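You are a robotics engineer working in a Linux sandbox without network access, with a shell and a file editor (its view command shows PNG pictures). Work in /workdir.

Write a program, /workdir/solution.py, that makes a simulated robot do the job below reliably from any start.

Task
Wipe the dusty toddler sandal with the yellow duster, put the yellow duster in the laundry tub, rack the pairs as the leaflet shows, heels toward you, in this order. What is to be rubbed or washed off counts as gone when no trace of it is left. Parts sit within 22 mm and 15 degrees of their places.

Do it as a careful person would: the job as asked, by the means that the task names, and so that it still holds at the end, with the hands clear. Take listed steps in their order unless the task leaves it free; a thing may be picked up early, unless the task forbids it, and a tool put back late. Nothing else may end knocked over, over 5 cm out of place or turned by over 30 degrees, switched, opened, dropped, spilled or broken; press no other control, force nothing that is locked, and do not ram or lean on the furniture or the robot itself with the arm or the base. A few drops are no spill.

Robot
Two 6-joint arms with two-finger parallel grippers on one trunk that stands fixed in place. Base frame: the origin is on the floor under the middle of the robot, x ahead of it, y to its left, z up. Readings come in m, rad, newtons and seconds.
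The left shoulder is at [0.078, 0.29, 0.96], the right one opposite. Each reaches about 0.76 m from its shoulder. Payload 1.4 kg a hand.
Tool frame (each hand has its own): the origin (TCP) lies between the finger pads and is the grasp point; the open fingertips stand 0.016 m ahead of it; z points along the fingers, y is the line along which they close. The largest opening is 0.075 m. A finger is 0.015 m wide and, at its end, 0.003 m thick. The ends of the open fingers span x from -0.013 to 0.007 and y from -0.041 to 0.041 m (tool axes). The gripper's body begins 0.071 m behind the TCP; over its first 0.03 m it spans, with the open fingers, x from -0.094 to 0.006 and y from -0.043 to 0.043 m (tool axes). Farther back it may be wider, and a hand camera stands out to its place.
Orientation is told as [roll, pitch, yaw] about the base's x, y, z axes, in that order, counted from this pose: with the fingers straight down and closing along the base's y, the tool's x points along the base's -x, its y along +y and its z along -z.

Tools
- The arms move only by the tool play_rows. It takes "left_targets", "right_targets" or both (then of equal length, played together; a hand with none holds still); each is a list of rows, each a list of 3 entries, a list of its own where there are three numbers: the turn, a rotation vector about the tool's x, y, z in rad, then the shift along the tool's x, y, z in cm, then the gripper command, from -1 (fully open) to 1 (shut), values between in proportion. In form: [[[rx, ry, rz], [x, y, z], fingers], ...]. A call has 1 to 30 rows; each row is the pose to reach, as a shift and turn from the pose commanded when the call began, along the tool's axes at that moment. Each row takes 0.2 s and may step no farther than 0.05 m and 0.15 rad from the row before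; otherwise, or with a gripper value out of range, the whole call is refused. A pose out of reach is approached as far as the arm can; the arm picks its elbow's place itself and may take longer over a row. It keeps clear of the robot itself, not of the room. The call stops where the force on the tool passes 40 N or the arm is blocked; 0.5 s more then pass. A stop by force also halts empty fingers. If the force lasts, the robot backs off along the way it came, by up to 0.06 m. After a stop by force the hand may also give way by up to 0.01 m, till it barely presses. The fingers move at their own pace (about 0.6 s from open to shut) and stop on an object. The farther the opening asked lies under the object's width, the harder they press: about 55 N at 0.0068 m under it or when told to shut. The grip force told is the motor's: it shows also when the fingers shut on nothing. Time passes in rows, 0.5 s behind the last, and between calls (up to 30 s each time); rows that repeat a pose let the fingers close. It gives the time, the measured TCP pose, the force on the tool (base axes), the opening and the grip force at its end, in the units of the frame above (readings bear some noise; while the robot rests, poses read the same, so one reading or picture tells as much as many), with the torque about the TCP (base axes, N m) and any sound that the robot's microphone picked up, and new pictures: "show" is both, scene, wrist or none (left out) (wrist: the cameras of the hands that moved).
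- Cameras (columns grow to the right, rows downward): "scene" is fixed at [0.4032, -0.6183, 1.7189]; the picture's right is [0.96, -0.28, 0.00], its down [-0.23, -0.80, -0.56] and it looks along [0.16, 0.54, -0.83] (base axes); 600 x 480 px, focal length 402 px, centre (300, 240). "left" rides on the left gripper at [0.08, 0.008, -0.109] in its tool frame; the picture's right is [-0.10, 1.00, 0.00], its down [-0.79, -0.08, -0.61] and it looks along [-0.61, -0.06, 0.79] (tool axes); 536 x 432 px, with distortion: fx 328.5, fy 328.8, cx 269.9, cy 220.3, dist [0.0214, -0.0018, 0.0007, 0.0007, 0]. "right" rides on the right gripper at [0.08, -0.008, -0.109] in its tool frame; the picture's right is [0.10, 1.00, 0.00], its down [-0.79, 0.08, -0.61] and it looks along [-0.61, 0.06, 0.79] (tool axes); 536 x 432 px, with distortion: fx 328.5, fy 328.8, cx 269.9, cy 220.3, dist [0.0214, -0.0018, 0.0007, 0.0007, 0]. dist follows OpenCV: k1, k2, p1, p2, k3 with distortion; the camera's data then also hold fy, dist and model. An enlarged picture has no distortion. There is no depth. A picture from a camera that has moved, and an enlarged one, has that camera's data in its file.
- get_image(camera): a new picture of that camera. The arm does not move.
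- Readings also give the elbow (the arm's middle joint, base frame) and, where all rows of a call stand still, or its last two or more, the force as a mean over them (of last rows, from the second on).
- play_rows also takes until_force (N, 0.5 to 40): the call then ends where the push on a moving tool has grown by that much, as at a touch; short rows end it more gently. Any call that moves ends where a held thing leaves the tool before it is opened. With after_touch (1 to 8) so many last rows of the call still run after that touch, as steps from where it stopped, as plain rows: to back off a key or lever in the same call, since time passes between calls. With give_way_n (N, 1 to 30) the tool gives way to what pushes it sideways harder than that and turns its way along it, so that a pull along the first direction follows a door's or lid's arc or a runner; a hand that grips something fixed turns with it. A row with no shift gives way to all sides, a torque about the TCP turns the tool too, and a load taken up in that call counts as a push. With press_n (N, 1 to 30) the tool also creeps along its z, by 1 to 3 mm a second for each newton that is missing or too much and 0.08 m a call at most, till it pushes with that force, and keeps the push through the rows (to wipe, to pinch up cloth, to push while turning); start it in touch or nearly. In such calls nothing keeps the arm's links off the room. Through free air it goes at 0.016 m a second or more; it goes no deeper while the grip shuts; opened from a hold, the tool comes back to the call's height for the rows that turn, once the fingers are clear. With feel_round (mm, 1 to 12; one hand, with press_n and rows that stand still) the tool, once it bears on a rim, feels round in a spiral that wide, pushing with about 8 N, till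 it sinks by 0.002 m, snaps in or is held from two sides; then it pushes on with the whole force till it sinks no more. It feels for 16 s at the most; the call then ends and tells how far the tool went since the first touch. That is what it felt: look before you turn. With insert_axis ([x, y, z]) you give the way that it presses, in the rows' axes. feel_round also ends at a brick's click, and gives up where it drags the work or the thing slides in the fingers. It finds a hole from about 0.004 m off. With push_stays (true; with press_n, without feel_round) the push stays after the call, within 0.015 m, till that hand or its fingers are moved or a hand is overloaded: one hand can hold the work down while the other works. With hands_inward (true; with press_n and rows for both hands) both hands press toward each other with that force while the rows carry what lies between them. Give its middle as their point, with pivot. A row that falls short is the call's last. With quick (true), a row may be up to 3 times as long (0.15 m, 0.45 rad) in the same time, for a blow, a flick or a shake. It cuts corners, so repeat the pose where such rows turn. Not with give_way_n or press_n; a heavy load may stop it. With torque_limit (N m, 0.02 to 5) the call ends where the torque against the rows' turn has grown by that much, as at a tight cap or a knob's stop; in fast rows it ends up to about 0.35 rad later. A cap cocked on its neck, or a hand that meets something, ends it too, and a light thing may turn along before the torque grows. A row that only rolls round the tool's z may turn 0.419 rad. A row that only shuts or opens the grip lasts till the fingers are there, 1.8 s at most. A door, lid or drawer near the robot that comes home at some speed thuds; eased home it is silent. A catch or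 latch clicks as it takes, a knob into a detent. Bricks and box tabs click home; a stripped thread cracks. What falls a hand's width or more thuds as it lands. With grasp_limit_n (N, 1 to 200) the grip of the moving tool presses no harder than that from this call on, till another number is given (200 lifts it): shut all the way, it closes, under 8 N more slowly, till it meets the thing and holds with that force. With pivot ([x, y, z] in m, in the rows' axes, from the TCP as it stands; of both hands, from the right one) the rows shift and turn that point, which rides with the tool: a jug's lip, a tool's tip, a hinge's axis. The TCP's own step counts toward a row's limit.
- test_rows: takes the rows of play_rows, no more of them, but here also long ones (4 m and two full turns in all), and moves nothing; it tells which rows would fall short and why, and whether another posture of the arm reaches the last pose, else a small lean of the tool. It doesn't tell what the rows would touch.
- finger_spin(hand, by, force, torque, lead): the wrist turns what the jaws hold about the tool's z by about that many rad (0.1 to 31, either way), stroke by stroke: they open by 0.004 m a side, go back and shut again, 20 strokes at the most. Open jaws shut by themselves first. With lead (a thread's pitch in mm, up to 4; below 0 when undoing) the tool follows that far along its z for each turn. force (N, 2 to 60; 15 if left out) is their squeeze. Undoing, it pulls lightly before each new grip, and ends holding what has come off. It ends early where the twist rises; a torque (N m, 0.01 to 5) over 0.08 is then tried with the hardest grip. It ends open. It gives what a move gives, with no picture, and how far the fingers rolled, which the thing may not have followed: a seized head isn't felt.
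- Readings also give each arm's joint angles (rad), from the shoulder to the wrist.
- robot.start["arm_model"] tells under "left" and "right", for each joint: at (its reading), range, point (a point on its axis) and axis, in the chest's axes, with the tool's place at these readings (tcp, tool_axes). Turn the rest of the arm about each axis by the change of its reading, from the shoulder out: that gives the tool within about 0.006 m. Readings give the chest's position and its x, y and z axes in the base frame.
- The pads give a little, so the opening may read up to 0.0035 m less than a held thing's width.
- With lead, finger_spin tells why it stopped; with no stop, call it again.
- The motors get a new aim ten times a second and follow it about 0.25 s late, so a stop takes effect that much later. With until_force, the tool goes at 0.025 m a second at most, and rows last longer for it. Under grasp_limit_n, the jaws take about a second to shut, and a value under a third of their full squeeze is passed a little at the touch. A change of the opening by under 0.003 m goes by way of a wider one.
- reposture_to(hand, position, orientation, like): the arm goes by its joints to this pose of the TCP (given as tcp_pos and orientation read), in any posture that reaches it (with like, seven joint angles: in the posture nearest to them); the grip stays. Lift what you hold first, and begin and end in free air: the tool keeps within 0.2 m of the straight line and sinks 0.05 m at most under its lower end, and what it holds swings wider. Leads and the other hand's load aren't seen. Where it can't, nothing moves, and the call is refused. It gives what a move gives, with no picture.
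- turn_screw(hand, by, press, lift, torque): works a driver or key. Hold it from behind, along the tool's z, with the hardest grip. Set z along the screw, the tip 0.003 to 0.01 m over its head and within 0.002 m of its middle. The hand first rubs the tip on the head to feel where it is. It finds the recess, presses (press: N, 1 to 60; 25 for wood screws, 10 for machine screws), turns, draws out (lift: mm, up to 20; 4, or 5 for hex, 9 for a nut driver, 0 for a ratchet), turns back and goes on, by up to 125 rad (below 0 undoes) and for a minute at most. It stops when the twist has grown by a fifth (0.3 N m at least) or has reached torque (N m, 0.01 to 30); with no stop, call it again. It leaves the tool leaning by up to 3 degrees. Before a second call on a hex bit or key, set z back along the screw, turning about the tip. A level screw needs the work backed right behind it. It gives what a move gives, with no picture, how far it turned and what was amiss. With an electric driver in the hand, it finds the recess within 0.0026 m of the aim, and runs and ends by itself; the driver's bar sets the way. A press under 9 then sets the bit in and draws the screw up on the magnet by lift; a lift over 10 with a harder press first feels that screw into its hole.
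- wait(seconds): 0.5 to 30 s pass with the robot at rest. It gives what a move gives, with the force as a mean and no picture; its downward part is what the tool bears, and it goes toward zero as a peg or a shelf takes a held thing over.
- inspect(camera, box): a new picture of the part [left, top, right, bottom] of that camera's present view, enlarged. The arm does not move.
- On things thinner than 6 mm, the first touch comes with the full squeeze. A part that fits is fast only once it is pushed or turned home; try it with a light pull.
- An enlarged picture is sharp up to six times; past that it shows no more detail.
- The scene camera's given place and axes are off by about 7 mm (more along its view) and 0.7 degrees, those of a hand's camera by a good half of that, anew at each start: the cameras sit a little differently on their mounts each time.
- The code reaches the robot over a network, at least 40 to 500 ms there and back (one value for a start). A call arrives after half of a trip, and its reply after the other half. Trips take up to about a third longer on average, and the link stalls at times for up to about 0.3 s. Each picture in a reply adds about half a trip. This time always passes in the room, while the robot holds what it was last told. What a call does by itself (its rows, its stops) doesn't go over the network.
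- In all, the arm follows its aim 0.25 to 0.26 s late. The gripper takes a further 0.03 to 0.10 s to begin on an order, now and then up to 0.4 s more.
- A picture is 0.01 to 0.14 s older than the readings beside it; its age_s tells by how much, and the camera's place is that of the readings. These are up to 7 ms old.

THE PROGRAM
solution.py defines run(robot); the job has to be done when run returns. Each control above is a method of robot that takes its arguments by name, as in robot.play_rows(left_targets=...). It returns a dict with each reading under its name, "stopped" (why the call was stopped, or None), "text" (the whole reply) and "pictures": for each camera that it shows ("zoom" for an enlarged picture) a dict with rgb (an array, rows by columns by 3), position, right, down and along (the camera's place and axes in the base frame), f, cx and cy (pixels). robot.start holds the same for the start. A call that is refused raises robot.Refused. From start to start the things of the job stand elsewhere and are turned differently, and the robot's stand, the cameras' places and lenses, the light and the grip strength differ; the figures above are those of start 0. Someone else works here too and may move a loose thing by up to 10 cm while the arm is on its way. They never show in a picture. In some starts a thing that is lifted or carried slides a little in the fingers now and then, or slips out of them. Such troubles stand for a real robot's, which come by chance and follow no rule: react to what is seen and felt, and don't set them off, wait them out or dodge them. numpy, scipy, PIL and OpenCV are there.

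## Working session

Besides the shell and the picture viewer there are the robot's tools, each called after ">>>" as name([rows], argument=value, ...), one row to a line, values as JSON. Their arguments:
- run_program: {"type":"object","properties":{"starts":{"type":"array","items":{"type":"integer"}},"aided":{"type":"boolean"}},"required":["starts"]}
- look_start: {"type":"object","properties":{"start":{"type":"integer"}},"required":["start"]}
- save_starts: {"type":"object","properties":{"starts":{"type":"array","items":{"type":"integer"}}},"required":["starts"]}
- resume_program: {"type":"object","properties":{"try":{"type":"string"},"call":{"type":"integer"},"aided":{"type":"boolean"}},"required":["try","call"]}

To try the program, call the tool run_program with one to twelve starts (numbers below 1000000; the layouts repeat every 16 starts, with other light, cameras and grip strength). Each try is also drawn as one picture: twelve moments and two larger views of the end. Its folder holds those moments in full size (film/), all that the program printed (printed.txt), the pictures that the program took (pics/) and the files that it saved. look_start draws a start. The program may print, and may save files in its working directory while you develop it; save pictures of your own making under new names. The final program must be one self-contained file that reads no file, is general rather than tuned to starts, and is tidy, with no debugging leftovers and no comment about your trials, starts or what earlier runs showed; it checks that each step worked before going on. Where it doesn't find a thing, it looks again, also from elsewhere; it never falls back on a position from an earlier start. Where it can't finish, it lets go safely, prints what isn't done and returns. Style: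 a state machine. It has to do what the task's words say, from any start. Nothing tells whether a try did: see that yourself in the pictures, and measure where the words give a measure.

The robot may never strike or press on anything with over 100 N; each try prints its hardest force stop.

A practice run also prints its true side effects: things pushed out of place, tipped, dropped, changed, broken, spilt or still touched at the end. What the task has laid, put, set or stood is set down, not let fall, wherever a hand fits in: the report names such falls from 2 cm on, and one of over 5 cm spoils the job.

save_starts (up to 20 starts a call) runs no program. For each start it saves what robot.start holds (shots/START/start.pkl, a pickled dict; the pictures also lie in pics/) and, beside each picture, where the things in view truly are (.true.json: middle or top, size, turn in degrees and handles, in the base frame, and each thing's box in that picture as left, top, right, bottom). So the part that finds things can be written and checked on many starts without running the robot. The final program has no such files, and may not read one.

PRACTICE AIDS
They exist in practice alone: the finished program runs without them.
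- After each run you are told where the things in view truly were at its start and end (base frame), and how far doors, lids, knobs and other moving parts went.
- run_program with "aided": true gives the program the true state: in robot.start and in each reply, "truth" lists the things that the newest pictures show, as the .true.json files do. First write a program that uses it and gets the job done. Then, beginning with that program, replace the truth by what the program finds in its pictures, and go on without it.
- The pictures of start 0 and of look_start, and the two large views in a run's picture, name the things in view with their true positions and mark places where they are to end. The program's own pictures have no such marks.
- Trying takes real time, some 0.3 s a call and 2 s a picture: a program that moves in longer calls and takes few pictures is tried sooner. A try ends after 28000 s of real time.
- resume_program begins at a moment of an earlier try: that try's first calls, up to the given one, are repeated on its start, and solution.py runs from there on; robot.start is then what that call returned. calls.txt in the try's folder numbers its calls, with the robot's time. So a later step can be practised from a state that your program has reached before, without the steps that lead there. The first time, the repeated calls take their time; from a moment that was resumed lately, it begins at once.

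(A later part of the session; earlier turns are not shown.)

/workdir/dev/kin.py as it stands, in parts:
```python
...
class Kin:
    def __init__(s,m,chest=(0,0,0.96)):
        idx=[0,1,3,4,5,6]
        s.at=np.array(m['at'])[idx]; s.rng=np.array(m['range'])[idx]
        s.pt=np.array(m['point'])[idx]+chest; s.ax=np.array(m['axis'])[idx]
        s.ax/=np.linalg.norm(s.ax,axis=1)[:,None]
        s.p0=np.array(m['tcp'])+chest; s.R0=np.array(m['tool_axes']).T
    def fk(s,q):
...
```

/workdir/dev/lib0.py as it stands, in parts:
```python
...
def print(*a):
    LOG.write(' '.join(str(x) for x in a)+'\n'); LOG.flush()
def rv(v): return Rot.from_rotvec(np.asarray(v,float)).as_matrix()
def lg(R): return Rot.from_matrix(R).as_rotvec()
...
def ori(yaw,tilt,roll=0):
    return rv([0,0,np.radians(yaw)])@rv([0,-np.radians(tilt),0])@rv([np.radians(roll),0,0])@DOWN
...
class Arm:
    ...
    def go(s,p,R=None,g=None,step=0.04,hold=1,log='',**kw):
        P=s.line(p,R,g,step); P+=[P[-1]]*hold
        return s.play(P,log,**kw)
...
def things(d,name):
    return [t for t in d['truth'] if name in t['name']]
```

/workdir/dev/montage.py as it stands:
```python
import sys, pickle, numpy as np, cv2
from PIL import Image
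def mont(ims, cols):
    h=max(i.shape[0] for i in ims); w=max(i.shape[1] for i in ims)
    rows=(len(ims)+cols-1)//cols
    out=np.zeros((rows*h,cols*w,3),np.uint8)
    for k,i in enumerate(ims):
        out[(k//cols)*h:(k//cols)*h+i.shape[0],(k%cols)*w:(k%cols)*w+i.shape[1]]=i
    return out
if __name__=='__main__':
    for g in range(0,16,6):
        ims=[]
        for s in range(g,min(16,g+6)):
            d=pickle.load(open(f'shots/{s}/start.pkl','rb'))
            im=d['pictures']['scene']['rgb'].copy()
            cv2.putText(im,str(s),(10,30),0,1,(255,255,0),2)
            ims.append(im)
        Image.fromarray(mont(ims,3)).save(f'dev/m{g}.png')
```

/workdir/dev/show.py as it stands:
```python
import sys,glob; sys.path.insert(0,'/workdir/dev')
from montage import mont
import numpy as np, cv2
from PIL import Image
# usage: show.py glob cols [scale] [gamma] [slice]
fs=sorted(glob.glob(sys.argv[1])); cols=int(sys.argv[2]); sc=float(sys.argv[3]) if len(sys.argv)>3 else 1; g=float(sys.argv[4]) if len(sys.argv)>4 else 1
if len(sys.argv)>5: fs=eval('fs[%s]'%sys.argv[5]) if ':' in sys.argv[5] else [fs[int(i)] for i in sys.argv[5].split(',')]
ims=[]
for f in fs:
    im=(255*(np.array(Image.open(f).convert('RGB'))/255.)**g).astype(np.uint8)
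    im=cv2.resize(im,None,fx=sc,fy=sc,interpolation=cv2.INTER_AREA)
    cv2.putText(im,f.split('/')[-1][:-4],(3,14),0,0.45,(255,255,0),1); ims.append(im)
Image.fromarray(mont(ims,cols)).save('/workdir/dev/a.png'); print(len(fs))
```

```bash
cd /workdir; R=$(ls -d runs/* | tail -1); cat $R/log.txt | cut -c1-200 | sed 's/ w 0.*//; s/cmd .*err/err/'; python3 dev/show.py "$R/pics/*.png" 3 1 0.8 -3:
```

```text
 left t=28.2 err [ 0.4391 -0.1654  4.4   ] rot [ 0.2089 -0.6449  0.151 ] f [-4.9  1.9  0.1]
down left t=30.0 err [ 3.8391 -1.9654 11.7   ] rot [-0.01   -1.0224  0.0782] f [0.8 0.5 4.3]
wipe left t=31.4 err [19.5155 -4.9215 10.7   ] rot [-1.4329 -3.8529  0.2921] f [ 5.2 -2.1  4.3]
   tip -45 -3 [0.52, 0.111, 0.763] -97.0 0
wipe left t=32.8 err [-2.4373 -1.9093  9.9   ] rot [0.1221 0.0581 0.0198] f [-6.1  1.1  2.7]
   tip -16 -3 [0.529, 0.111, 0.763] -97.0 0
wipe left t=34.2 err [19.4155 -5.3215 10.6   ] rot [-1.6789 -3.9966  0.2624] f [ 5.8 -1.7  3.8]
   tip -45 -3 [0.529, 0.111, 0.763] -97.0 0
wipe left t=35.6 err [-3.1373 -1.9093  9.7   ] rot [0.129  0.1151 0.1344] f [-6.6  2.3  1.2]
   tip -16 -3 [0.537, 0.111, 0.763] -97.0 0
wipe left t=37.0 err [18.9155 -5.0215 10.7   ] rot [-1.6722 -3.9397  0.263 ] f [ 5.8 -0.8  3.7]
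   tip -46 -3 [0.537, 0.111, 0.763] -97.0 0
wipe left t=38.4 err [-1.0373 -1.7093 10.    ] rot [-0.0328 -0.2692  0.1245] f [-5.2  2.2  1.4]
   tip -16 -3 [0.547, 0.111, 0.763] -97.0 0
wipe left t=39.8 err [17.9155 -4.5215 10.4   ] rot [-1.5208 -3.611   0.2231] f [ 5.  -1.5  2.7]
   tip -47 -2 [0.547, 0.111, 0.763] -97.0 0
wipe left t=41.2 err [-5.7373 -2.0093 10.    ] rot [-0.3077 -0.6398  0.1032] f [-1.5  0.2  1.3]
   !! ["left hand out of reach, approached as far as the arm can: row 3 (row 3: the arm can't take that pose from this posture; short by 0.007 m and 0.0 rad)", "left joints allow a turn about the tool
   tip -16 -2 [0.552, 0.11, 0.763] -97.0 0
wipe left t=42.6 err [28.2155 -5.6215  9.7   ] rot [-2.322  -5.7281  0.2079] f [ 5.5 -3.   4.6]
   tip -36 -2 [0.552, 0.11, 0.763] -97.0 0
wipe left t=44.0 err [-9.7373 -0.3093  8.2   ] rot [-0.0636 -0.0499 -0.2349] f [-1.8 -0.5  5.5]
   !! ["left hand out of reach, approached as far as the arm can: row 3 (row 3: the arm can't take that pose from this posture; short by 0.009 m and 0.0 rad)", "left joints allow a turn about the tool
   tip -17 -2 [0.554, 0.11, 0.763] -97.0 0
wipe left t=45.5 err [37.1155 -8.0215  8.7   ] rot [-3.0927 -7.4237  0.428 ] f [ 5.7 -2.7  7.2]
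   tip -27 -3 [0.554, 0.11, 0.763] -97.0 0
wipe left t=46.9 err [-10.9373  -0.0093   7.8   ] rot [-0.297  -0.0785 -0.0289] f [-3.   0.2  7.3]
   !! ["left hand out of reach, approached as far as the arm can: row 3 (row 3: the arm can't take that pose from this posture; short by 0.009 m and 0.0 rad)", "left joints allow a turn about the tool
   tip -17 -1 [0.555, 0.11, 0.763] -97.0 0
 left t=49.0 err [ -0.3   5.  -57.1] rot [0.4567 2.3361 0.0422] f [ 0.8 -0.2 -0.8]
   !! ['left hand out of reach, approached as far as the arm can: row 4 (row 4: joint 4 at its end (1 is at the shoulder); short by 0.024 m and 0.017 rad)', "left joints allow a turn about the tool's 
 left t=51.7 err [1.8 2.2 1.6] rot [ 0.1069 -0.6056  0.0268] f [1.8 0.7 0.3]
3
```

View /workdir/dev/a.png

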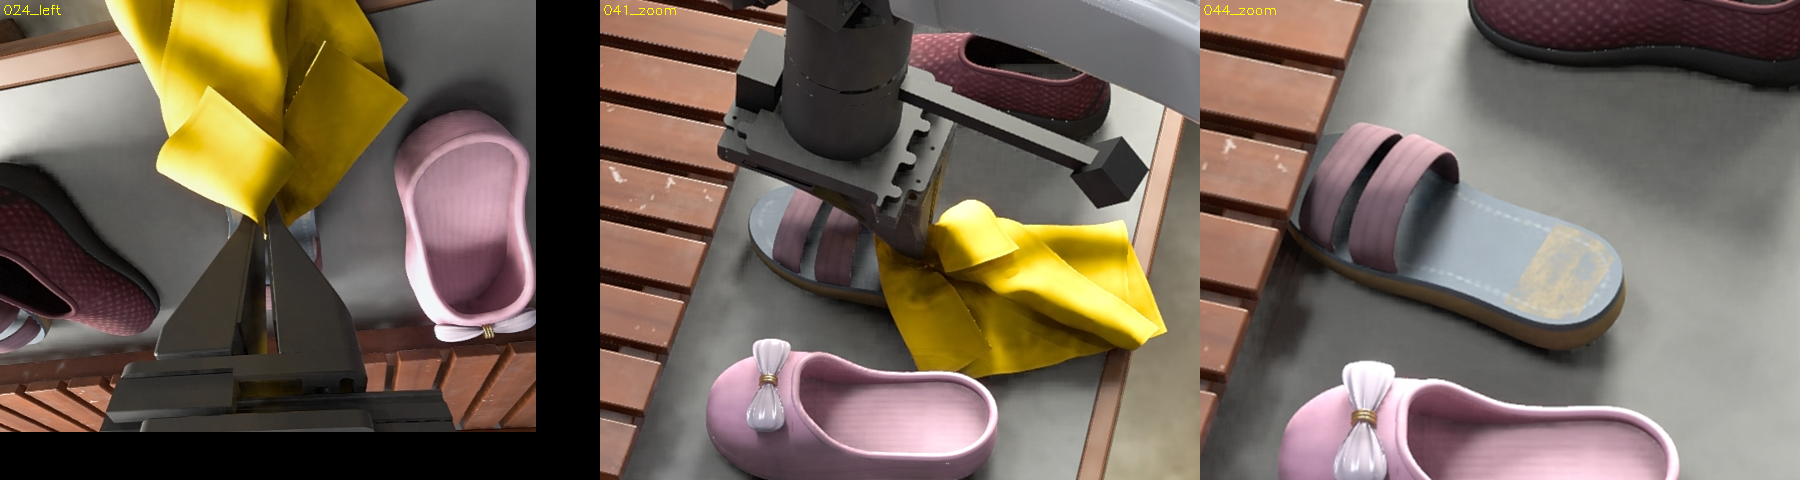

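```bash
cd /workdir
cat > dev/e5.py <<'EOF'
def settle(a,p,R,n=2,log=''):
    for k in range(n):
        e=p-a.p; w=lg(R@a.R.T)
        if np.linalg.norm(e)<0.002: break
        d=a.go(a.cp+e,rv(w)@a.cR,hold=0,log=log+' fix')
    return a.d
def near(d,name,p):
    return min(things(d,name),key=lambda t:np.linalg.norm(np.array(t['centre'])-p))
def run(robot):
    A={h:Arm(robot,h) for h in('left','right')}
    cam=robot.start['pictures']['scene']; Z=np.array([0,0,1.]); out=[]
    jobs=[('clog',0.21,'left',0.235,36,0.025),('dusty',0.11,'left',0.158,42,0.016),('toddler sandal',-0.1,'left',0.088,46,0.016),('trainer',0.3,'left',0.012,56,0.04),('trainer',-0.2,'right',-0.058,48,0.04),('slip',0,'right',-0.135,42,0.03),('slip',-0.4,'right',-0.205,38,0.03)]
    for name,y,h,ty,tilt,gz in jobs:
        a=A[h]; s=near(a.d,name,[0.53,y,0.76]); c=np.array(s['centre']); hd=s['yaw']+90; u=np.array([np.cos(np.radians(hd)),np.sin(np.radians(hd)),0])
        print('=====',name,s)
        def rep(tag):
            t=near(a.d,name,a.p); cc=np.array(t['centre'])
            print('   ',tag,'centre',t['centre'],'head',t['yaw']+90,'tilt',t['tilt'],'foot',t['foot_top_z'][0],'in tool',(1000*a.R.T@(cc-a.p)).round(0)); out.append((name,h,tag,a.d,t))
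        g=c-0.04*u; g[2]=0.74+gz; R=ori(hd,tilt)
        if h=='right' and name=='trainer': A['left'].go([0.33,0.45,0.93],ori(20,10))
        a.go(g+0.13*Z,R,g=-1,step=0.045,hold=0)
        a.go(g+0.06*Z,hold=0); settle(a,g+0.06*Z,R,1)
        d=a.go(a.cp-0.06*Z,step=0.02,hold=1,log='down',show='wrist'); rep('down')
        d=a.go(a.cp,g=1,hold=2,log='shut'); rep('shut')
        d=a.go(g+0.11*Z,hold=0,log='lift'); rep('lift')
        T=np.array([0.7176-0.04,ty,0.778+gz]); R=ori(0,tilt)
        a.go(T+[-0.07,0,0.08],R,hold=0); rep('via')
        a.go(T+0.025*Z,hold=0,step=0.03); settle(a,T+0.025*Z,R,1); rep('over'); out.append(robot.get_image(camera=h))
        a.go(a.cp-0.03*Z,step=0.01,hold=1,log='set'); rep('set')
        a.go(a.cp,g=1-2*(a.w+0.012)/0.075,hold=2,log='open'); rep('open')
        a.go(a.cp+[-0.04,0,0.06],hold=0,step=0.02); a.go(a.cp+[-0.07,0,0.04],hold=0); rep('away')
    pickle.dump(out,open('e5.pkl','wb'))
EOF
cat dev/lib0.py dev/e5.py > solution.py
```

```text
(no output)
```

>>> run_program(starts=[6], aided=true)

```text
start 6: the program ran to its end; ended at 147 s after 99 calls; force stops 0; side effects: none; picture: runs/012_start6/film.png
truly, at the start (base frame, m): yellow duster middle [0.732, 0.449, 0.751]; dusty toddler sandal middle [0.52, 0.111, 0.763], turned -97.0 degrees; tub top [0.786, -0.39, 0.744], turned -98.0 degrees; toddler clog middle [0.543, 0.21, 0.765], turned -78.0 degrees; toddler clog middle [0.522, 0.486, 0.765], turned -3.0 degrees; toddler sandal middle [0.538, -0.096, 0.763], turned -94.0 degrees; toddler trainer middle [0.531, -0.213, 0.775], turned -106.0 degrees; toddler trainer middle [0.536, 0.307, 0.775], turned -99.0 degrees; toddler slip-on middle [0.551, -0.392, 0.767], turned -58.0 degrees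; toddler slip-on middle [0.533, -0.01, 0.767], turned -85.0 degrees
truly, at the end (base frame, m): yellow duster middle [0.732, 0.449, 0.751]; dusty toddler sandal middle [0.719, 0.157, 0.803], turned -91.0 degrees; tub top [0.786, -0.39, 0.744], turned -98.0 degrees; toddler clog middle [0.718, 0.235, 0.805], turned -90.0 degrees; toddler clog middle [0.522, 0.486, 0.765], turned -3.0 degrees; toddler sandal middle [0.538, -0.096, 0.763], turned -94.0 degrees; toddler trainer middle [0.716, -0.061, 0.815], turned -85.0 degrees; toddler trainer middle [0.716, 0.012, 0.815], turned -93.0 degrees; toddler slip-on middle [0.723, -0.208, 0.807], turned -92.0 degrees; toddler slip-on middle [0.717, -0.137, 0.807], turned -86.0 degrees; laundry tub middle [0.786, -0.39, 0.762], turned -98.0 degrees; toddler shoe rack middle [0.721, 0.05, 0.771], turned -90.0 degrees
```

```bash
cd /workdir; R=$(ls -d runs/* | tail -1); cat $R/log.txt | grep -E "^(=|   |down|shut|set)" | cut -c1-170 | sed 's/ stop None//; s/cmd .*err/err/; s/t=[0-9.]* //' | sed "s/'size.*//" | tr -s ' '; python3 dev/show.py "$R/pics/*.png" 5 0.7 0.8 3:
```

```text
===== clog {'name': 'toddler clog', 'centre': [0.543, 0.21, 0.765], 
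down left err [ 1.8518 -2.0671 6. ] rot [-0.5372 -0.3702 -0.3737] f [ 0.4 -0.3 1.2] w 0.0748 gf 0.1
 down centre [0.543, 0.21, 0.765] head 12.0 tilt 0 foot 0.74 in tool [-33. 0. 24.]
shut left err [ 1.7518 -1.8671 5.5 ] rot [-0.5823 -0.3805 -0.2925] f [-1.5 0.3 2.1] w 0.0468 gf 59.1
 shut centre [0.543, 0.209, 0.765] head 12.0 tilt 0 foot 0.74 in tool [-33. -1. 24.]
 lift centre [0.54, 0.211, 0.866] head 12.0 tilt 2 foot 0.839 in tool [-33. 0. 24.]
 via centre [0.645, 0.236, 0.886] head 1.0 tilt 0 foot 0.861 in tool [-32. 0. 22.]
 over centre [0.718, 0.235, 0.828] head 0.0 tilt 0 foot 0.803 in tool [-31. -0. 23.]
set left err [ 0.3 -0.6 9.7] rot [-0.0927 -0.1925 0.1618] f [ 1.4 -0.3 2.4] w 0.0468 gf 58.8
 set centre [0.719, 0.235, 0.805] head 0.0 tilt 0 foot 0.78 in tool [-31. -0. 23.]
 open centre [0.719, 0.235, 0.805] head 0.0 tilt 0 foot 0.78 in tool [-34. -0. 19.]
 away centre [0.719, 0.235, 0.805] head 0.0 tilt 0 foot 0.78 in tool [-72. -2. 155.]
===== dusty {'name': 'dusty toddler sandal', 'centre': [0.52, 0.111, 0.763], 
down left err [ 2.5037 -2.8495 9.7 ] rot [-0.4271 -0.3477 -0.212 ] f [-3.9 0.9 7.4] w 0.0749 gf 0.2
 down centre [0.52, 0.111, 0.763] head -7.0 tilt 0 foot 0.74 in tool [-32. 0. 24.]
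shut left err [ 3.1037 -1.8495 9.5 ] rot [-0.3694 -0.5858 -0.0789] f [-2.6 0.4 4.2] w 0.044 gf 58.9
 shut centre [0.521, 0.111, 0.763] head -7.0 tilt 0 foot 0.74 in tool [-33. -1. 25.]
 lift centre [0.516, 0.113, 0.86] head -7.0 tilt 2 foot 0.834 in tool [-31. -1. 24.]
 via centre [0.643, 0.157, 0.88] head 0.0 tilt 1 foot 0.857 in tool [-31. -0. 23.]
 over centre [0.715, 0.157, 0.822] head 0.0 tilt 0 foot 0.798 in tool [-30. -1. 23.]
set left err [ 2.6 -1.7 13.8] rot [-0.2511 -0.8552 0.1668] f [-0.1 0.3 2.2] w 0.044 gf 58.9
 set centre [0.72, 0.157, 0.804] head 0.0 tilt 1 foot 0.78 in tool [-30. -0. 23.]
 open centre [0.72, 0.157, 0.803] head 0.0 tilt 0 foot 0.78 in tool [-29. 0. 23.]
 away centre [0.72, 0.157, 0.803] head -1.0 tilt 0 foot 0.78 in tool [-60. -2. 158.]
===== toddler sandal {'name': 'toddler sandal', 'centre': [0.538, -0.096, 0.763], 
 !! ['left hand out of reach, approached as far as the arm can: row 5 (row 5: the arm would meet the other arm; short by 0.041 m and 0.017 rad)', "left joints allow a t
 !! ['left hand out of reach, approached as far as the arm can: row 1 (row 1: the arm would meet the other arm; short by 0.034 m and 0.0 rad)', "left joints allow a tur
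 !! ['left hand out of reach, approached as far as the arm can: row 1 (row 1: the arm would meet the other arm; short by 0.037 m and 0.017 rad)', "left joints allow a t
down left err [ 1.7 -1. 3.4] rot [-0.2148 -0.336 0.0834] f [ 0.5 -0.8 0.6] w 0.0749 gf 0.0
 down centre [0.538, -0.096, 0.763] head -4.0 tilt 0 foot 0.74 in tool [ 37. -79. 64.]
shut left err [ 2.1 -0.2 2.1] rot [-0.1301 -0.2243 0.0501] f [-0.8 1.1 0.5] w 0.0003 gf 44.6
 shut centre [0.538, -0.096, 0.763] head -4.0 tilt 0 foot 0.74 in tool [ 36. -80. 63.]
 !! ['left hand out of reach, approached as far as the arm can: row 1 (row 1: the arm would meet the other arm; short by 0.021 m and 0.0 rad)', "left joints allow a tur
 lift centre [0.538, -0.096, 0.763] head -4.0 tilt 0 foot 0.74 in tool [ 34. -75. 65.]
 via centre [0.72, 0.157, 0.803] head -1.0 tilt 0 foot 0.78 in tool [-31. 72. 129.]
 over centre [0.72, 0.157, 0.803] head -1.0 tilt 0 foot 0.78 in tool [-16. 69. 43.]
set left err [ 3.1 -5. 14.5] rot [-0.0374 -1.5068 0.2465] f [-0.4 -1.3 1.9] w 0.0003 gf 44.6
 set centre [0.72, 0.157, 0.803] head -1.0 tilt 0 foot 0.78 in tool [-29. 70. 25.]
 open centre [0.72, 0.157, 0.803] head -1.0 tilt 0 foot 0.78 in tool [-29. 72. 25.]
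 away centre [0.72, 0.157, 0.803] head -1.0 tilt 0 foot 0.78 in tool [-58. 66. 158.]
===== trainer {'name': 'toddler trainer', 'centre': [0.536, 0.307, 0.775], 
down left err [-1.0849 -0.8148 1.2 ] rot [ 0.544 -0.0445 0.1862] f [ 1.4 -0.3 1.9] w 0.075 gf 0.1
 down centre [0.536, 0.307, 0.775] head -9.0 tilt 0 foot 0.74 in tool [-20. 0. 35.]
shut left err [ 0.0151 -0.9148 2.1 ] rot [ 0.5513 -0.394 0.2256] f [-0.1 0.9 1.4] w 0.0424 gf 59.0
 shut centre [0.536, 0.307, 0.775] head -9.0 tilt 0 foot 0.74 in tool [-19. 0. 35.]
 lift centre [0.526, 0.306, 0.872] head -9.0 tilt 2 foot 0.834 in tool [-18. 1. 33.]
 via centre [0.639, 0.013, 0.886] head -1.0 tilt 2 foot 0.848 in tool [-16. 2. 35.]
 over centre [0.714, 0.011, 0.834] head 0.0 tilt 2 foot 0.798 in tool [-14. 1. 34.]
set left err [-3.1 -3.7 5. ] rot [0.3661 0.0362 0.0032] f [ 1.9 -1.5 -1.1] w 0.0424 gf 59.4
 set centre [0.717, 0.011, 0.815] head 0.0 tilt 1 foot 0.78 in tool [-14. 2. 34.]
 open centre [0.717, 0.011, 0.815] head 0.0 tilt 0 foot 0.78 in tool [-13. 2. 33.]
 away centre [0.716, 0.012, 0.815] head -3.0 tilt 0 foot 0.78 in tool [ -6. 2. 169.]
===== trainer {'name': 'toddler trainer', 'centre': [0.531, -0.213, 0.775], 
down right err [1.7009 2.649 5.4 ] rot [ 0.4289 -0.5728 0.0974] f [-0.2 0. 0. ] w 0.0751 gf 0.0
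 down centre [0.531, -0.213, 0.775] head -16.0 tilt 0 foot 0.74 in tool [-22. 1. 33.]
shut right err [1.5009 2.949 4.4 ] rot [ 0.355 -0.5519 0.0698] f [-0.7 -0.3 1.9] w 0.0427 gf 58.5
 shut centre [0.531, -0.215, 0.775] head -15.0 tilt 0 foot 0.74 in tool [-23. -1. 32.]
 lift centre [0.525, -0.217, 0.873] head -15.0 tilt 2 foot 0.834 in tool [-23. -3. 33.]
 via centre [0.645, -0.069, 0.891] head 1.0 tilt 1 foot 0.855 in tool [-22. -6. 34.]
 over centre [0.716, -0.06, 0.838] head 2.0 tilt 0 foot 0.803 in tool [-20. -3. 33.]
set right err [-2.2 1.7 6.3] rot [-0.0778 0.0875 -0.4266] f [1.6 0.9 2.1] w 0.0427 gf 58.8
 set centre [0.718, -0.06, 0.816] head 1.0 tilt 1 foot 0.78 in tool [-20. -4. 33.]
 open centre [0.718, -0.059, 0.815] head 2.0 tilt 0 foot 0.78 in tool [-20. -3. 33.]
 away centre [0.717, -0.061, 0.815] head 5.0 tilt 0 foot 0.78 in tool [-26. -3. 171.]
===== slip {'name': 'toddler slip-on', 'centre': [0.533, -0.01, 0.767], 
down right err [2.8956 2.0725 8.5 ] rot [ 0.3458 -0.5406 0.181 ] f [ 0.4 -0.3 0.2] w 0.0751 gf 0.3
 down centre [0.533, -0.01, 0.767] head 5.0 tilt 0 foot 0.74 in tool [-26. -1. 29.]
shut right err [2.6956 2.9725 8.5 ] rot [ 0.6089 -0.6338 0.1243] f [-0.7 0.2 1. ] w 0.0438 gf 59.0
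 shut centre [0.534, -0.014, 0.767] head 7.0 tilt 0 foot 0.74 in tool [-27. -6. 29.]
 lift centre [0.529, -0.018, 0.865] head 7.0 tilt 2 foot 0.835 in tool [-26. -6. 29.]
 via centre [0.642, -0.137, 0.885] head 1.0 tilt 0 foot 0.857 in tool [-26. -3. 28.]
 over centre [0.715, -0.136, 0.829] head 2.0 tilt 0 foot 0.802 in tool [-25. -1. 28.]
set right err [-0.6 2. 9.1] rot [ 0.2123 -0.2824 -0.0943] f [0.1 0.3 2.7] w 0.0437 gf 59.2
 set centre [0.717, -0.136, 0.807] head 2.0 tilt 0 foot 0.78 in tool [-25. -2. 27.]
 open centre [0.718, -0.136, 0.807] head 2.0 tilt 0 foot 0.78 in tool [-26. -1. 28.]
 away centre [0.717, -0.137, 0.807] head 4.0 tilt 0 foot 0.78 in tool [-51. 1. 163.]
===== slip {'name': 'toddler slip-on', 'centre': [0.551, -0.392, 0.767], 
down right err [ 1.5438 -1.2065 6.8 ] rot [-0.5259 -0.4359 -0.3007] f [ 1.3 -0.1 0.3] w 0.0745 gf 0.0
 down centre [0.551, -0.392, 0.767] head 32.0 tilt 0 foot 0.74 in tool [-29. -0. 27.]
shut right err [ 1.9438 -0.9065 6.8 ] rot [-0.4016 -0.6296 -0.1302] f [-0.8 0.2 1.6] w 0.0434 gf 58.0
 shut centre [0.551, -0.391, 0.767] head 31.0 tilt 0 foot 0.74 in tool [-29. 0. 27.]
 lift centre [0.546, -0.389, 0.867] head 31.0 tilt 2 foot 0.837 in tool [-30. 1. 28.]
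 via centre [0.643, -0.21, 0.88] head -1.0 tilt 3 foot 0.849 in tool [-26. -5. 31.]
 over centre [0.717, -0.209, 0.823] head -1.0 tilt 3 foot 0.792 in tool [-26. -4. 32.]
set right err [ 3.7 2.3 15.1] rot [ 0.3101 -1.6935 -0.15 ] f [1.4 0.4 0.8] w 0.0434 gf 59.1
 set centre [0.723, -0.208, 0.808] head -2.0 tilt 1 foot 0.779 in tool [-25. -4. 31.]
 open centre [0.723, -0.208, 0.807] head -2.0 tilt 0 foot 0.78 in tool [-27. -4. 30.]
 away centre [0.723, -0.208, 0.807] head -2.0 tilt 0 foot 0.78 in tool [-69. 0. 163.]
14
```

View /workdir/dev/a.png

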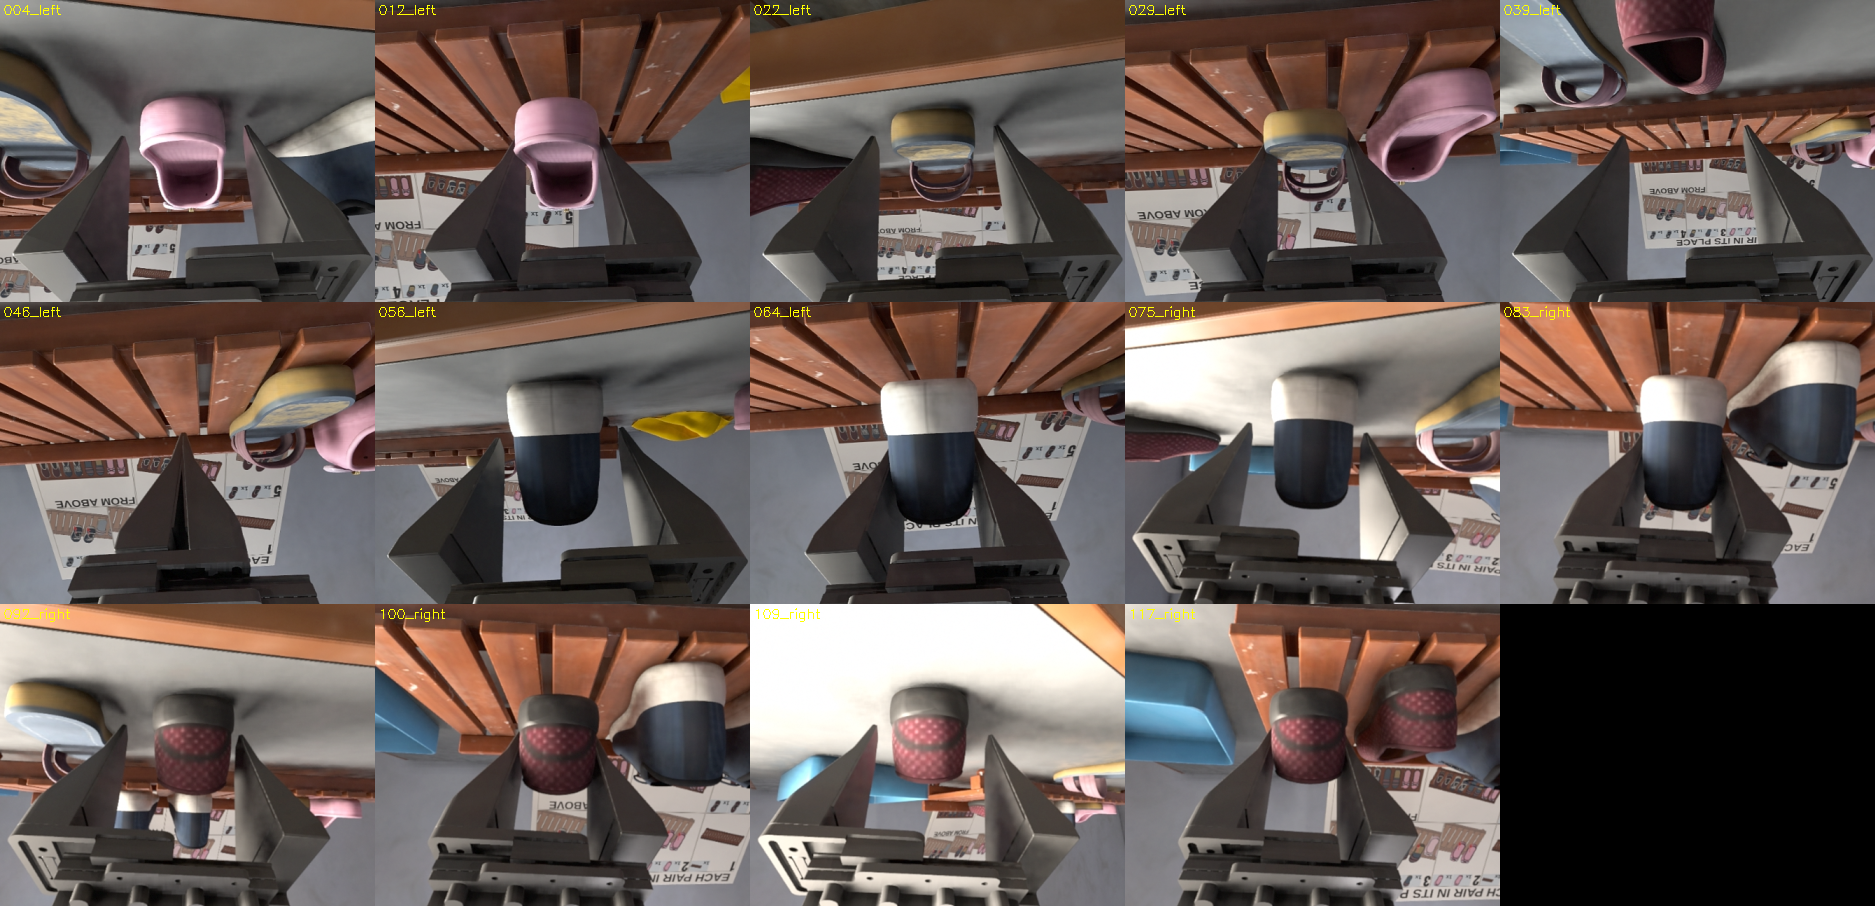

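```bash
cd /workdir
mkdir -p src; cat > src/10_geometry.py <<'EOF'
import cv2
import numpy as np
from scipy import ndimage
from scipy.interpolate import CubicSpline
from scipy.optimize import least_squares
from scipy.spatial.transform import Rotation

UP = np.array([0.0, 0.0, 1.0])
FINGERS_DOWN = np.diag([-1.0, 1.0, -1.0])
SIDES = {"left": 1.0, "right": -1.0}
FULL_OPENING = 0.075
deg = np.radians


# ---------------------------------------------------------------- geometry

def turn(vector):
    return Rotation.from_rotvec(vector).as_matrix()


def turn_vector(matrix):
    return Rotation.from_matrix(matrix).as_rotvec()


def about(axis, angle):
    """Rotation matrices about base axis 0, 1 or 2, for one angle or an array of them."""
    c, s = np.cos(angle), np.sin(angle)
    i, j = (axis + 1) % 3, (axis + 2) % 3
    m = np.zeros(np.shape(angle) + (3, 3))
    m[..., axis, axis] = 1
    m[..., i, i], m[..., j, j], m[..., j, i], m[..., i, j] = c, c, s, -s
    return m


def attitude(yaw, tilt, lean=0.0):
    """Tool axes: fingers down, leaned sideways, tilted forward, then turned to the yaw."""
    return about(2, yaw) @ about(1, -tilt) @ about(0, lean) @ FINGERS_DOWN


def wrap(angle):
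    return (angle + np.pi) % (2 * np.pi) - np.pi


def grid(*axes):
    """All combinations of the values along the axes, one to a row."""
    return np.stack(np.meshgrid(*axes, indexing="ij"), -1).reshape(-1, len(axes))


def span(half, step):
    n = int(round(half / step))
    return np.arange(-n, n + 1) * step


def placed(points, pose):
    """Points of a thing's own frame, for the thing standing at pose (x, y, z, heading)."""
    pose = np.asarray(pose, float)
    return points @ np.swapaxes(about(2, pose[..., 3]), -1, -2) + pose[..., None, :3]


def spot(point, pose):
    return placed(np.array([point], float), pose)[..., 0, :]


def unplaced(points, pose):
    return (points - pose[:3]) @ about(2, pose[3])


class Kinematics:
    """Closed-form model of one arm.

    A posture holds: azimuth, rise of the upper arm, elbow bend, wrist bend, wrist swing, roll.
    """

    def __init__(self, model, chest):
        used = [0, 1, 3, 4, 5, 6]
        points = np.array(model["point"])[used] + chest
        axes = np.array(model["axis"])[used]
        tcp, tool = np.array(model["tcp"]) + chest, np.array(model["tool_axes"]).T
        along = np.linalg.lstsq(np.stack([axes[4], -axes[5]], 1), points[5] - points[4], rcond=None)[0]
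        wrist = points[4] + along[0] * axes[4]
        self.base = np.array([points[0, 0], points[0, 1], points[1, 2]])
        self.offset = np.linalg.norm(points[1] - self.base)
        self.links = [np.linalg.norm(b - a) for a, b in
                      ((points[1], points[2]), (points[2], points[3]), (points[3], wrist))]
        self.wrist = tool.T @ (wrist - tcp)
        room = np.array(model["range"])[used] - np.array(model["at"])[used, None]
        now = self.solve(tcp, tool)[0]
        self.low, self.high = now + room[:, 0], now + room[:, 1]
        self.low[0], self.high[0] = -deg(100), deg(100)
        self.low[1], self.high[1] = now[1] - room[1, 1], now[1] - room[1, 0]
        self.low[2] = 0.25
        for joint in (4, 5):
            self.high[joint] = (room[joint, 1] - room[joint, 0]) / 2
            self.low[joint] = -self.high[joint]

    def solve(self, position, axes):
        """Postures for tool poses, and by how much the arm is too short for them."""
        upper, fore, hand = self.links
        wrist = position + axes @ self.wrist - self.base
        azimuth = np.arctan2(wrist[..., 1], wrist[..., 0])
        m = about(2, -azimuth) @ axes @ FINGERS_DOWN
        tilt = np.arctan2(-m[..., 0, 2], m[..., 2, 2])
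        swing = -np.arcsin(np.clip(m[..., 1, 2], -1, 1))
        roll = np.arctan2(m[..., 1, 0], m[..., 1, 1])
        out = np.hypot(wrist[..., 0], wrist[..., 1]) - self.offset - hand * np.sin(tilt)
        high = wrist[..., 2] + hand * np.cos(tilt)
        reach = np.hypot(out, high)
        bend = np.arccos(np.clip((reach ** 2 - upper ** 2 - fore ** 2) / (2 * upper * fore), -1, 1))
        rise = np.arctan2(high, out) + np.arctan2(fore * np.sin(bend), upper + fore * np.cos(bend))
        posture = np.stack([azimuth, rise, bend, rise - bend - tilt + np.pi / 2, swing, roll], -1)
        return posture, reach - upper - fore

    def posture(self, position, axes):
        return self.solve(position, axes)[0]

    def slack(self, position, axes):
        """The least room (rad) that any joint has left at these tool poses; below 0 is out of reach."""
        posture, short = self.solve(position, axes)
        return np.minimum(posture - self.low, self.high - posture).min(-1) - 10 * np.maximum(short, 0)

    def chain(self, posture):
        """Shoulder, elbow, wrist joint, wrist centre and TCP of postures, and the tool's axes."""
        azimuth, rise, bend, wrist_bend, swing, roll = np.moveaxis(np.asarray(posture), -1, 0)
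        out = about(2, azimuth)[..., 0]
        joints = [self.base + self.offset * out]
        for length, slope in zip(self.links, (rise, rise - bend, rise - bend - wrist_bend)):
            joints.append(joints[-1] + length * (np.cos(slope)[..., None] * out + np.sin(slope)[..., None] * UP))
        tilt = rise - bend - wrist_bend + np.pi / 2
        axes = about(2, azimuth) @ about(1, -tilt) @ about(0, swing) @ about(2, roll) @ FINGERS_DOWN
        joints.append(joints[-1] - axes @ self.wrist)
        return np.stack(joints, -2), axes

    def pose(self, posture):
        joints, axes = self.chain(posture)
        return joints[..., -1, :], axes

    def sweep(self, start, end, count=40):
        """Tool poses on the way from one posture to another, all joints moving evenly."""
        return self.pose(start + np.linspace(0, 1, count + 1)[1:, None] * (end - start))

EOF
python3 - <<'EOF'
import pickle,sys
exec(open('/workdir/src/10_geometry.py').read())
np.set_printoptions(precision=4,suppress=True)
for s in (0,4,11):
    d=pickle.load(open(f'/workdir/shots/{s}/start.pkl','rb'))
    for h in SIDES:
        K=Kinematics(d['arm_model'][h],np.array(d['chest position']))
        p=np.array(d[h+'_tcp_pos']); R=Rotation.from_euler('xyz',d[h+'_orientation']).as_matrix()@FINGERS_DOWN
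        q=K.posture(p,R); pp,RR=K.pose(q)
        print(K.base,round(K.offset,4),np.array(K.links),K.wrist,K.low,K.high,np.abs(pp-p).max()<1e-9,np.abs(RR-R).max()<1e-9, K.chain(q)[0][1]-d[h+'_elbow'])
K=Kinematics(d['arm_model']['left'],np.array(d['chest position']))
print(K.slack(np.array([0.4801,0.3,0.9535]),attitude(0,deg(0.9))), K.solve(np.array([0.515,0.1153,0.768]),attitude(deg(-7),deg(5))),K.solve(np.array([0.545,0.11,0.768]),attitude(deg(-7),deg(5))))
for q in ([1.1,1.4,1.6,1.37,0,0],[1.2,1.55,1.8,1.3,0,0]):
    print(K.chain(np.array(q))[0])
EOF
```

```text
[0.0601 0.3001 0.96  ] 0.02 [0.264  0.2522 0.074 ] [-0.044   0.     -0.1663] [-1.7453 -0.4887  0.25   -1.2956 -1.5359 -2.0595] [1.7453 3.1067 2.8142 1.7761 1.5359 2.0595] True True [-0.0005  0.0031  0.0004]
[ 0.0601 -0.2999  0.96  ] 0.02 [0.264  0.2523 0.074 ] [-0.044  -0.     -0.1663] [-1.7453 -0.4887  0.25   -1.2956 -1.5359 -2.0595] [1.7453 3.1067 2.814  1.7762 1.5359 2.0595] True True [ 0.0013 -0.0014 -0.0004]
[0.0598 0.3001 0.96  ] 0.02 [0.264  0.2522 0.074 ] [-0.044  -0.     -0.1663] [-1.7453 -0.4886  0.25   -1.2957 -1.5359 -2.0595] [1.7453 3.1068 2.8141 1.7761 1.5359 2.0595] True True [-0.0016  0.0008  0.0038]
[ 0.0598 -0.2999  0.96  ] 0.02 [0.264  0.2523 0.0741] [-0.044  -0.     -0.1663] [-1.7453 -0.4887  0.25   -1.2955 -1.5359 -2.0595] [1.7453 3.1067 2.814  1.7763 1.5359 2.0595] True True [ 0.0002  0.0018 -0.0004]
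[0.0602 0.3    0.96  ] 0.02 [0.264  0.2523 0.074 ] [-0.044  -0.     -0.1663] [-1.7453 -0.4887  0.25   -1.2957 -1.5359 -2.0595] [1.7453 3.1067 2.8143 1.7761 1.5359 2.0595] True True [ 0.0007  0.002  -0.    ]
[ 0.0602 -0.3     0.96  ] 0.02 [0.264  0.2523 0.074 ] [-0.044  -0.0001 -0.1663] [-1.7453 -0.4889  0.25   -1.2953 -1.5359 -2.0595] [1.7453 3.1065 2.8136 1.7764 1.5359 2.0595] True True [-0.0009  0.0003  0.0014]
-0.0004009475254580508 (array([-0.3711,  0.3806,  0.5674,  1.2994,  0.0215,  0.248 ]), np.float64(-0.020622163624260337)) (array([-0.3603,  0.0976,  0.    ,  1.5836,  0.0206,  0.2372]), np.float64(0.009122127458780271))
[[0.0693 0.3178 0.96  ]
 [0.0896 0.3578 1.2201]
 [0.2018 0.5782 1.17  ]
 [0.2018 0.5782 1.096 ]
 [0.1819 0.5391 0.9297]]
[[0.0675 0.3187 0.96  ]
 [0.0694 0.3238 1.2239]
 [0.158  0.5516 1.1615]
 [0.1586 0.553  1.0876]
 [0.1439 0.5153 0.9204]]
```

```bash
cd /workdir; cat > src/50_arm.py <<'EOF'

# ---------------------------------------------------------------- moving an arm

class Trouble(Exception):
    """A step did not go as it should."""


class Arm:
    """Plays tool paths given in the base frame, and keeps the latest readings."""

    def __init__(self, robot, side):
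        self.robot, self.side = robot, side
        self.kin = Kinematics(robot.start["arm_model"][side], np.array(robot.start["chest position"]))
        self.rest = np.array([SIDES[side] * 1.15, 1.5, 1.6, 1.45, 0.0, 0.0])
        self.read(robot.start)
        self.aim, self.aim_axes, self.opening = self.position, self.axes, self.width

    def read(self, reply):
        self.reply = reply
        self.position = np.array(reply[self.side + "_tcp_pos"])
        self.axes = Rotation.from_euler("xyz", reply[self.side + "_orientation"]).as_matrix() @ FINGERS_DOWN
        self.width = reply[self.side + "_gripper_width"]
        self.squeeze = reply[self.side + "_gripper_force"]

    @property
    def posture(self):
        return self.kin.posture(self.aim, self.aim_axes)

    def follow(self, positions, axes, step=0.04, dwell=0, **options):
        """Pass through the poses in rows of about `step` metres, then stand for `dwell` rows."""
        positions = np.vstack([self.aim, positions])
        turns = Rotation.from_matrix(np.concatenate([self.aim_axes[None], axes]))
        legs = (turns[:-1].inv() * turns[1:]).as_rotvec()
        cost = np.maximum(np.linalg.norm(np.diff(positions, axis=0), axis=1) / step,
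                          np.linalg.norm(legs, axis=1) / min(0.14, 3.5 * step))
        marks = np.r_[0, np.cumsum(cost + 1e-9)]
        count = max(1, int(np.ceil(marks[-1] - 1e-6)))
        where = np.interp(np.linspace(0, marks[-1], count + 1)[1:], marks, np.arange(len(marks)))
        where = np.r_[where, [where[-1]] * dwell]
        leg = np.minimum(where.astype(int), len(legs) - 1)
        part = (where - leg)[:, None]
        positions = positions[leg] + part * (positions[leg + 1] - positions[leg])
        axes = (turns[leg] * Rotation.from_rotvec(part * legs[leg])).as_matrix()
        for first in range(0, len(where), 30):
            self.play(positions[first:first + 30], axes[first:first + 30], options)

    def play(self, positions, axes, options):
        fingers = float(np.clip(1 - 2 * self.opening / FULL_OPENING, -1, 1))
        rows = [[turn_vector(self.aim_axes.T @ a).tolist(), (100 * (p - self.aim) @ self.aim_axes).tolist(), fingers]
                for p, a in zip(positions, axes)]
        reply = self.robot.play_rows(**{self.side + "_targets": rows}, **options)
        self.read(reply)
        self.aim, self.aim_axes = positions[-1], axes[-1]
        if reply["stopped"] or "out of reach" in reply["text"]:
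            self.aim, self.aim_axes = self.position, self.axes
            raise Trouble(f"the {self.side} hand was stopped: {reply['stopped'] or 'out of reach'}")

    def move(self, position, axes=None, **options):
        self.follow(np.array([position]), np.array([self.aim_axes if axes is None else axes]), **options)

    def shift(self, by, **options):
        self.move(self.aim + by, **options)

    def grip(self, opening, **options):
        self.opening = opening
        self.shift(np.zeros(3), dwell=2, **options)

EOF
cat > dev/hdr.py <<'EOF'

import pickle, time
np.set_printoptions(precision=4, suppress=True, linewidth=200)
LOG=open('log.txt','w')
def log(*a):
    LOG.write(' '.join(str(x) for x in a)+'\n'); LOG.flush()
def things(d,name):
    return [t for t in d['truth'] if name in t['name']]
EOF
cat > dev/e6.py <<'EOF'
def px(cam,p):
    d=np.array(p)-cam['position']; z=d@cam['along']
    return np.stack([cam['cx']+cam['f']*(d@cam['right'])/z, cam['cy']+cam['f']*(d@cam['down'])/z],-1)
def zoom(robot,cam,p,size):
    dist=np.linalg.norm(np.array(p)-cam['position']); w=int(np.clip(size*cam['f']/dist/5,16,120))*5
    H,W=cam['rgb'].shape[:2]; h=w*4//5; u=px(cam,p)
    x0=int(np.clip(u[0]-w/2,0,W-w)); y0=int(np.clip(u[1]-h/2,0,H-h))
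    return robot.inspect(camera='scene',box=[x0,y0,x0+w,y0+h])['pictures']['zoom']
def run(robot):
    A={h:Arm(robot,h) for h in SIDES}
    for a in A.values(): a.follow(*a.kin.sweep(a.posture,a.rest))
    d=robot.get_image(camera='scene'); cam=d['pictures']['scene']
    out={'scene':cam,'truth':d['truth'],'shoes':[],'hand':[]}
    du=np.array(things(d,'duster')[0]['centre']); rack=du+[-0.011,-0.399,0.03]; out['rack']=rack
    out['halves']=[zoom(robot,cam,rack+[-0.09,y,0],0.75) for y in (0.28,-0.33)]
    S=[t for t in things(d,'toddler') if 'rack' not in t['name']]
    for t in S: out['shoes'].append((t,zoom(robot,cam,t['centre'],0.26)))
    S.sort(key=lambda t:-t['centre'][1])
    rng=np.random.default_rng(int(abs(S[0]['centre'][0]*1e4)))
    for h,part in (('left',S[:4]),('right',S[:3:-1])):
        a=A[h]
        for t in part:
            c=np.array(t['centre']); hd=deg(t['yaw']+90)
            yaw=hd if abs(wrap(hd))<deg(100) else wrap(hd+np.pi)
            g=c-0.04*about(2,yaw)[:,0]; g[2]=0.85
            ts=[x for x in rng.permutation(np.arange(0,45,5)) if a.kin.slack(g+0.04*UP,attitude(yaw,deg(x)))>0.05 and a.kin.slack(g,attitude(yaw,deg(x)))>0.05]
            if not ts: continue
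            R=attitude(yaw,deg(min(ts[:2]))); g=g-0.03*R[:,2]*0
            a.follow(*a.kin.sweep(a.posture,a.kin.posture(g+0.04*UP,R)))
            a.move(g,show='wrist',dwell=1)
            out['hand'].append((h,t,a.reply)); a.shift(0.04*UP)
        a.follow(*a.kin.sweep(a.posture,a.rest))
    pickle.dump(out,open('e6.pkl','wb'))
EOF
cat src/10_geometry.py src/50_arm.py dev/hdr.py dev/e6.py > solution.py
```

```text
(no output)
```

>>> run_program(starts=[0,1], aided=true)

```text
start 0: the program ran to its end; ended at 43 s after 39 calls; force stops 0; side effects: none; picture: runs/013_start0/film.png
truly, at the start (base frame, m): yellow duster middle [0.732, 0.449, 0.751]; dusty toddler sandal middle [0.521, 0.126, 0.763], turned -97.0 degrees; tub top [0.771, -0.413, 0.744], turned -70.0 degrees; toddler clog middle [0.52, 0.223, 0.765], turned -83.0 degrees; toddler clog middle [0.504, 0.455, 0.765], turned -33.0 degrees; toddler sandal middle [0.528, -0.106, 0.763], turned 67.0 degrees; toddler trainer middle [0.533, -0.252, 0.775], turned -93.0 degrees; toddler trainer middle [0.537, 0.326, 0.775], turned -94.0 degrees; toddler slip-on middle [0.544, -0.433, 0.767], turned 56.0 degrees; toddler slip-on middle [0.539, 0.028, 0.767], turned -101.0 degrees
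truly, at the end (base frame, m): yellow duster middle [0.732, 0.449, 0.751]; dusty toddler sandal middle [0.521, 0.126, 0.763], turned -97.0 degrees; tub top [0.771, -0.413, 0.744], turned -70.0 degrees; toddler clog middle [0.52, 0.223, 0.765], turned -83.0 degrees; toddler clog middle [0.504, 0.455, 0.765], turned -33.0 degrees; toddler sandal middle [0.528, -0.106, 0.763], turned 67.0 degrees; toddler trainer middle [0.533, -0.252, 0.775], turned -93.0 degrees; toddler trainer middle [0.537, 0.326, 0.775], turned -94.0 degrees; toddler slip-on middle [0.544, -0.433, 0.767], turned 56.0 degrees; toddler slip-on middle [0.539, 0.028, 0.767], turned -101.0 degrees

start 1: the program ran to its end; ended at 42 s after 39 calls; force stops 0; side effects: none; picture: runs/013_start1/film.png
truly, at the start (base frame, m): yellow duster middle [0.732, 0.449, 0.751]; dusty toddler sandal middle [0.529, 0.118, 0.763], turned -88.0 degrees; tub top [0.75, -0.403, 0.744], turned -61.0 degrees; toddler clog middle [0.549, 0.209, 0.765], turned -90.0 degrees; toddler clog middle [0.545, 0.459, 0.765], turned 58.0 degrees; toddler sandal middle [0.531, -0.112, 0.763], turned -94.0 degrees; toddler trainer middle [0.527, -0.207, 0.775], turned -99.0 degrees; toddler trainer middle [0.542, 0.339, 0.775], turned -99.0 degrees; toddler slip-on middle [0.467, -0.333, 0.767], turned 44.0 degrees; toddler slip-on middle [0.515, -0.019, 0.767], turned -92.0 degrees
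truly, at the end (base frame, m): yellow duster middle [0.732, 0.449, 0.751]; dusty toddler sandal middle [0.529, 0.118, 0.763], turned -88.0 degrees; tub top [0.75, -0.403, 0.744], turned -61.0 degrees; toddler clog middle [0.549, 0.209, 0.765], turned -90.0 degrees; toddler clog middle [0.545, 0.459, 0.765], turned 58.0 degrees; toddler sandal middle [0.531, -0.112, 0.763], turned -94.0 degrees; toddler trainer middle [0.527, -0.207, 0.775], turned -99.0 degrees; toddler trainer middle [0.542, 0.339, 0.775], turned -99.0 degrees; toddler slip-on middle [0.467, -0.333, 0.767], turned 44.0 degrees; toddler slip-on middle [0.515, -0.019, 0.767], turned -92.0 degrees
```

```bash
cd /workdir; R=$(ls -d runs/* | tail -2 | head -1); python3 dev/show.py "$R/pics/*.png" 7 0.5 0.9 3:
```

```text
19
```

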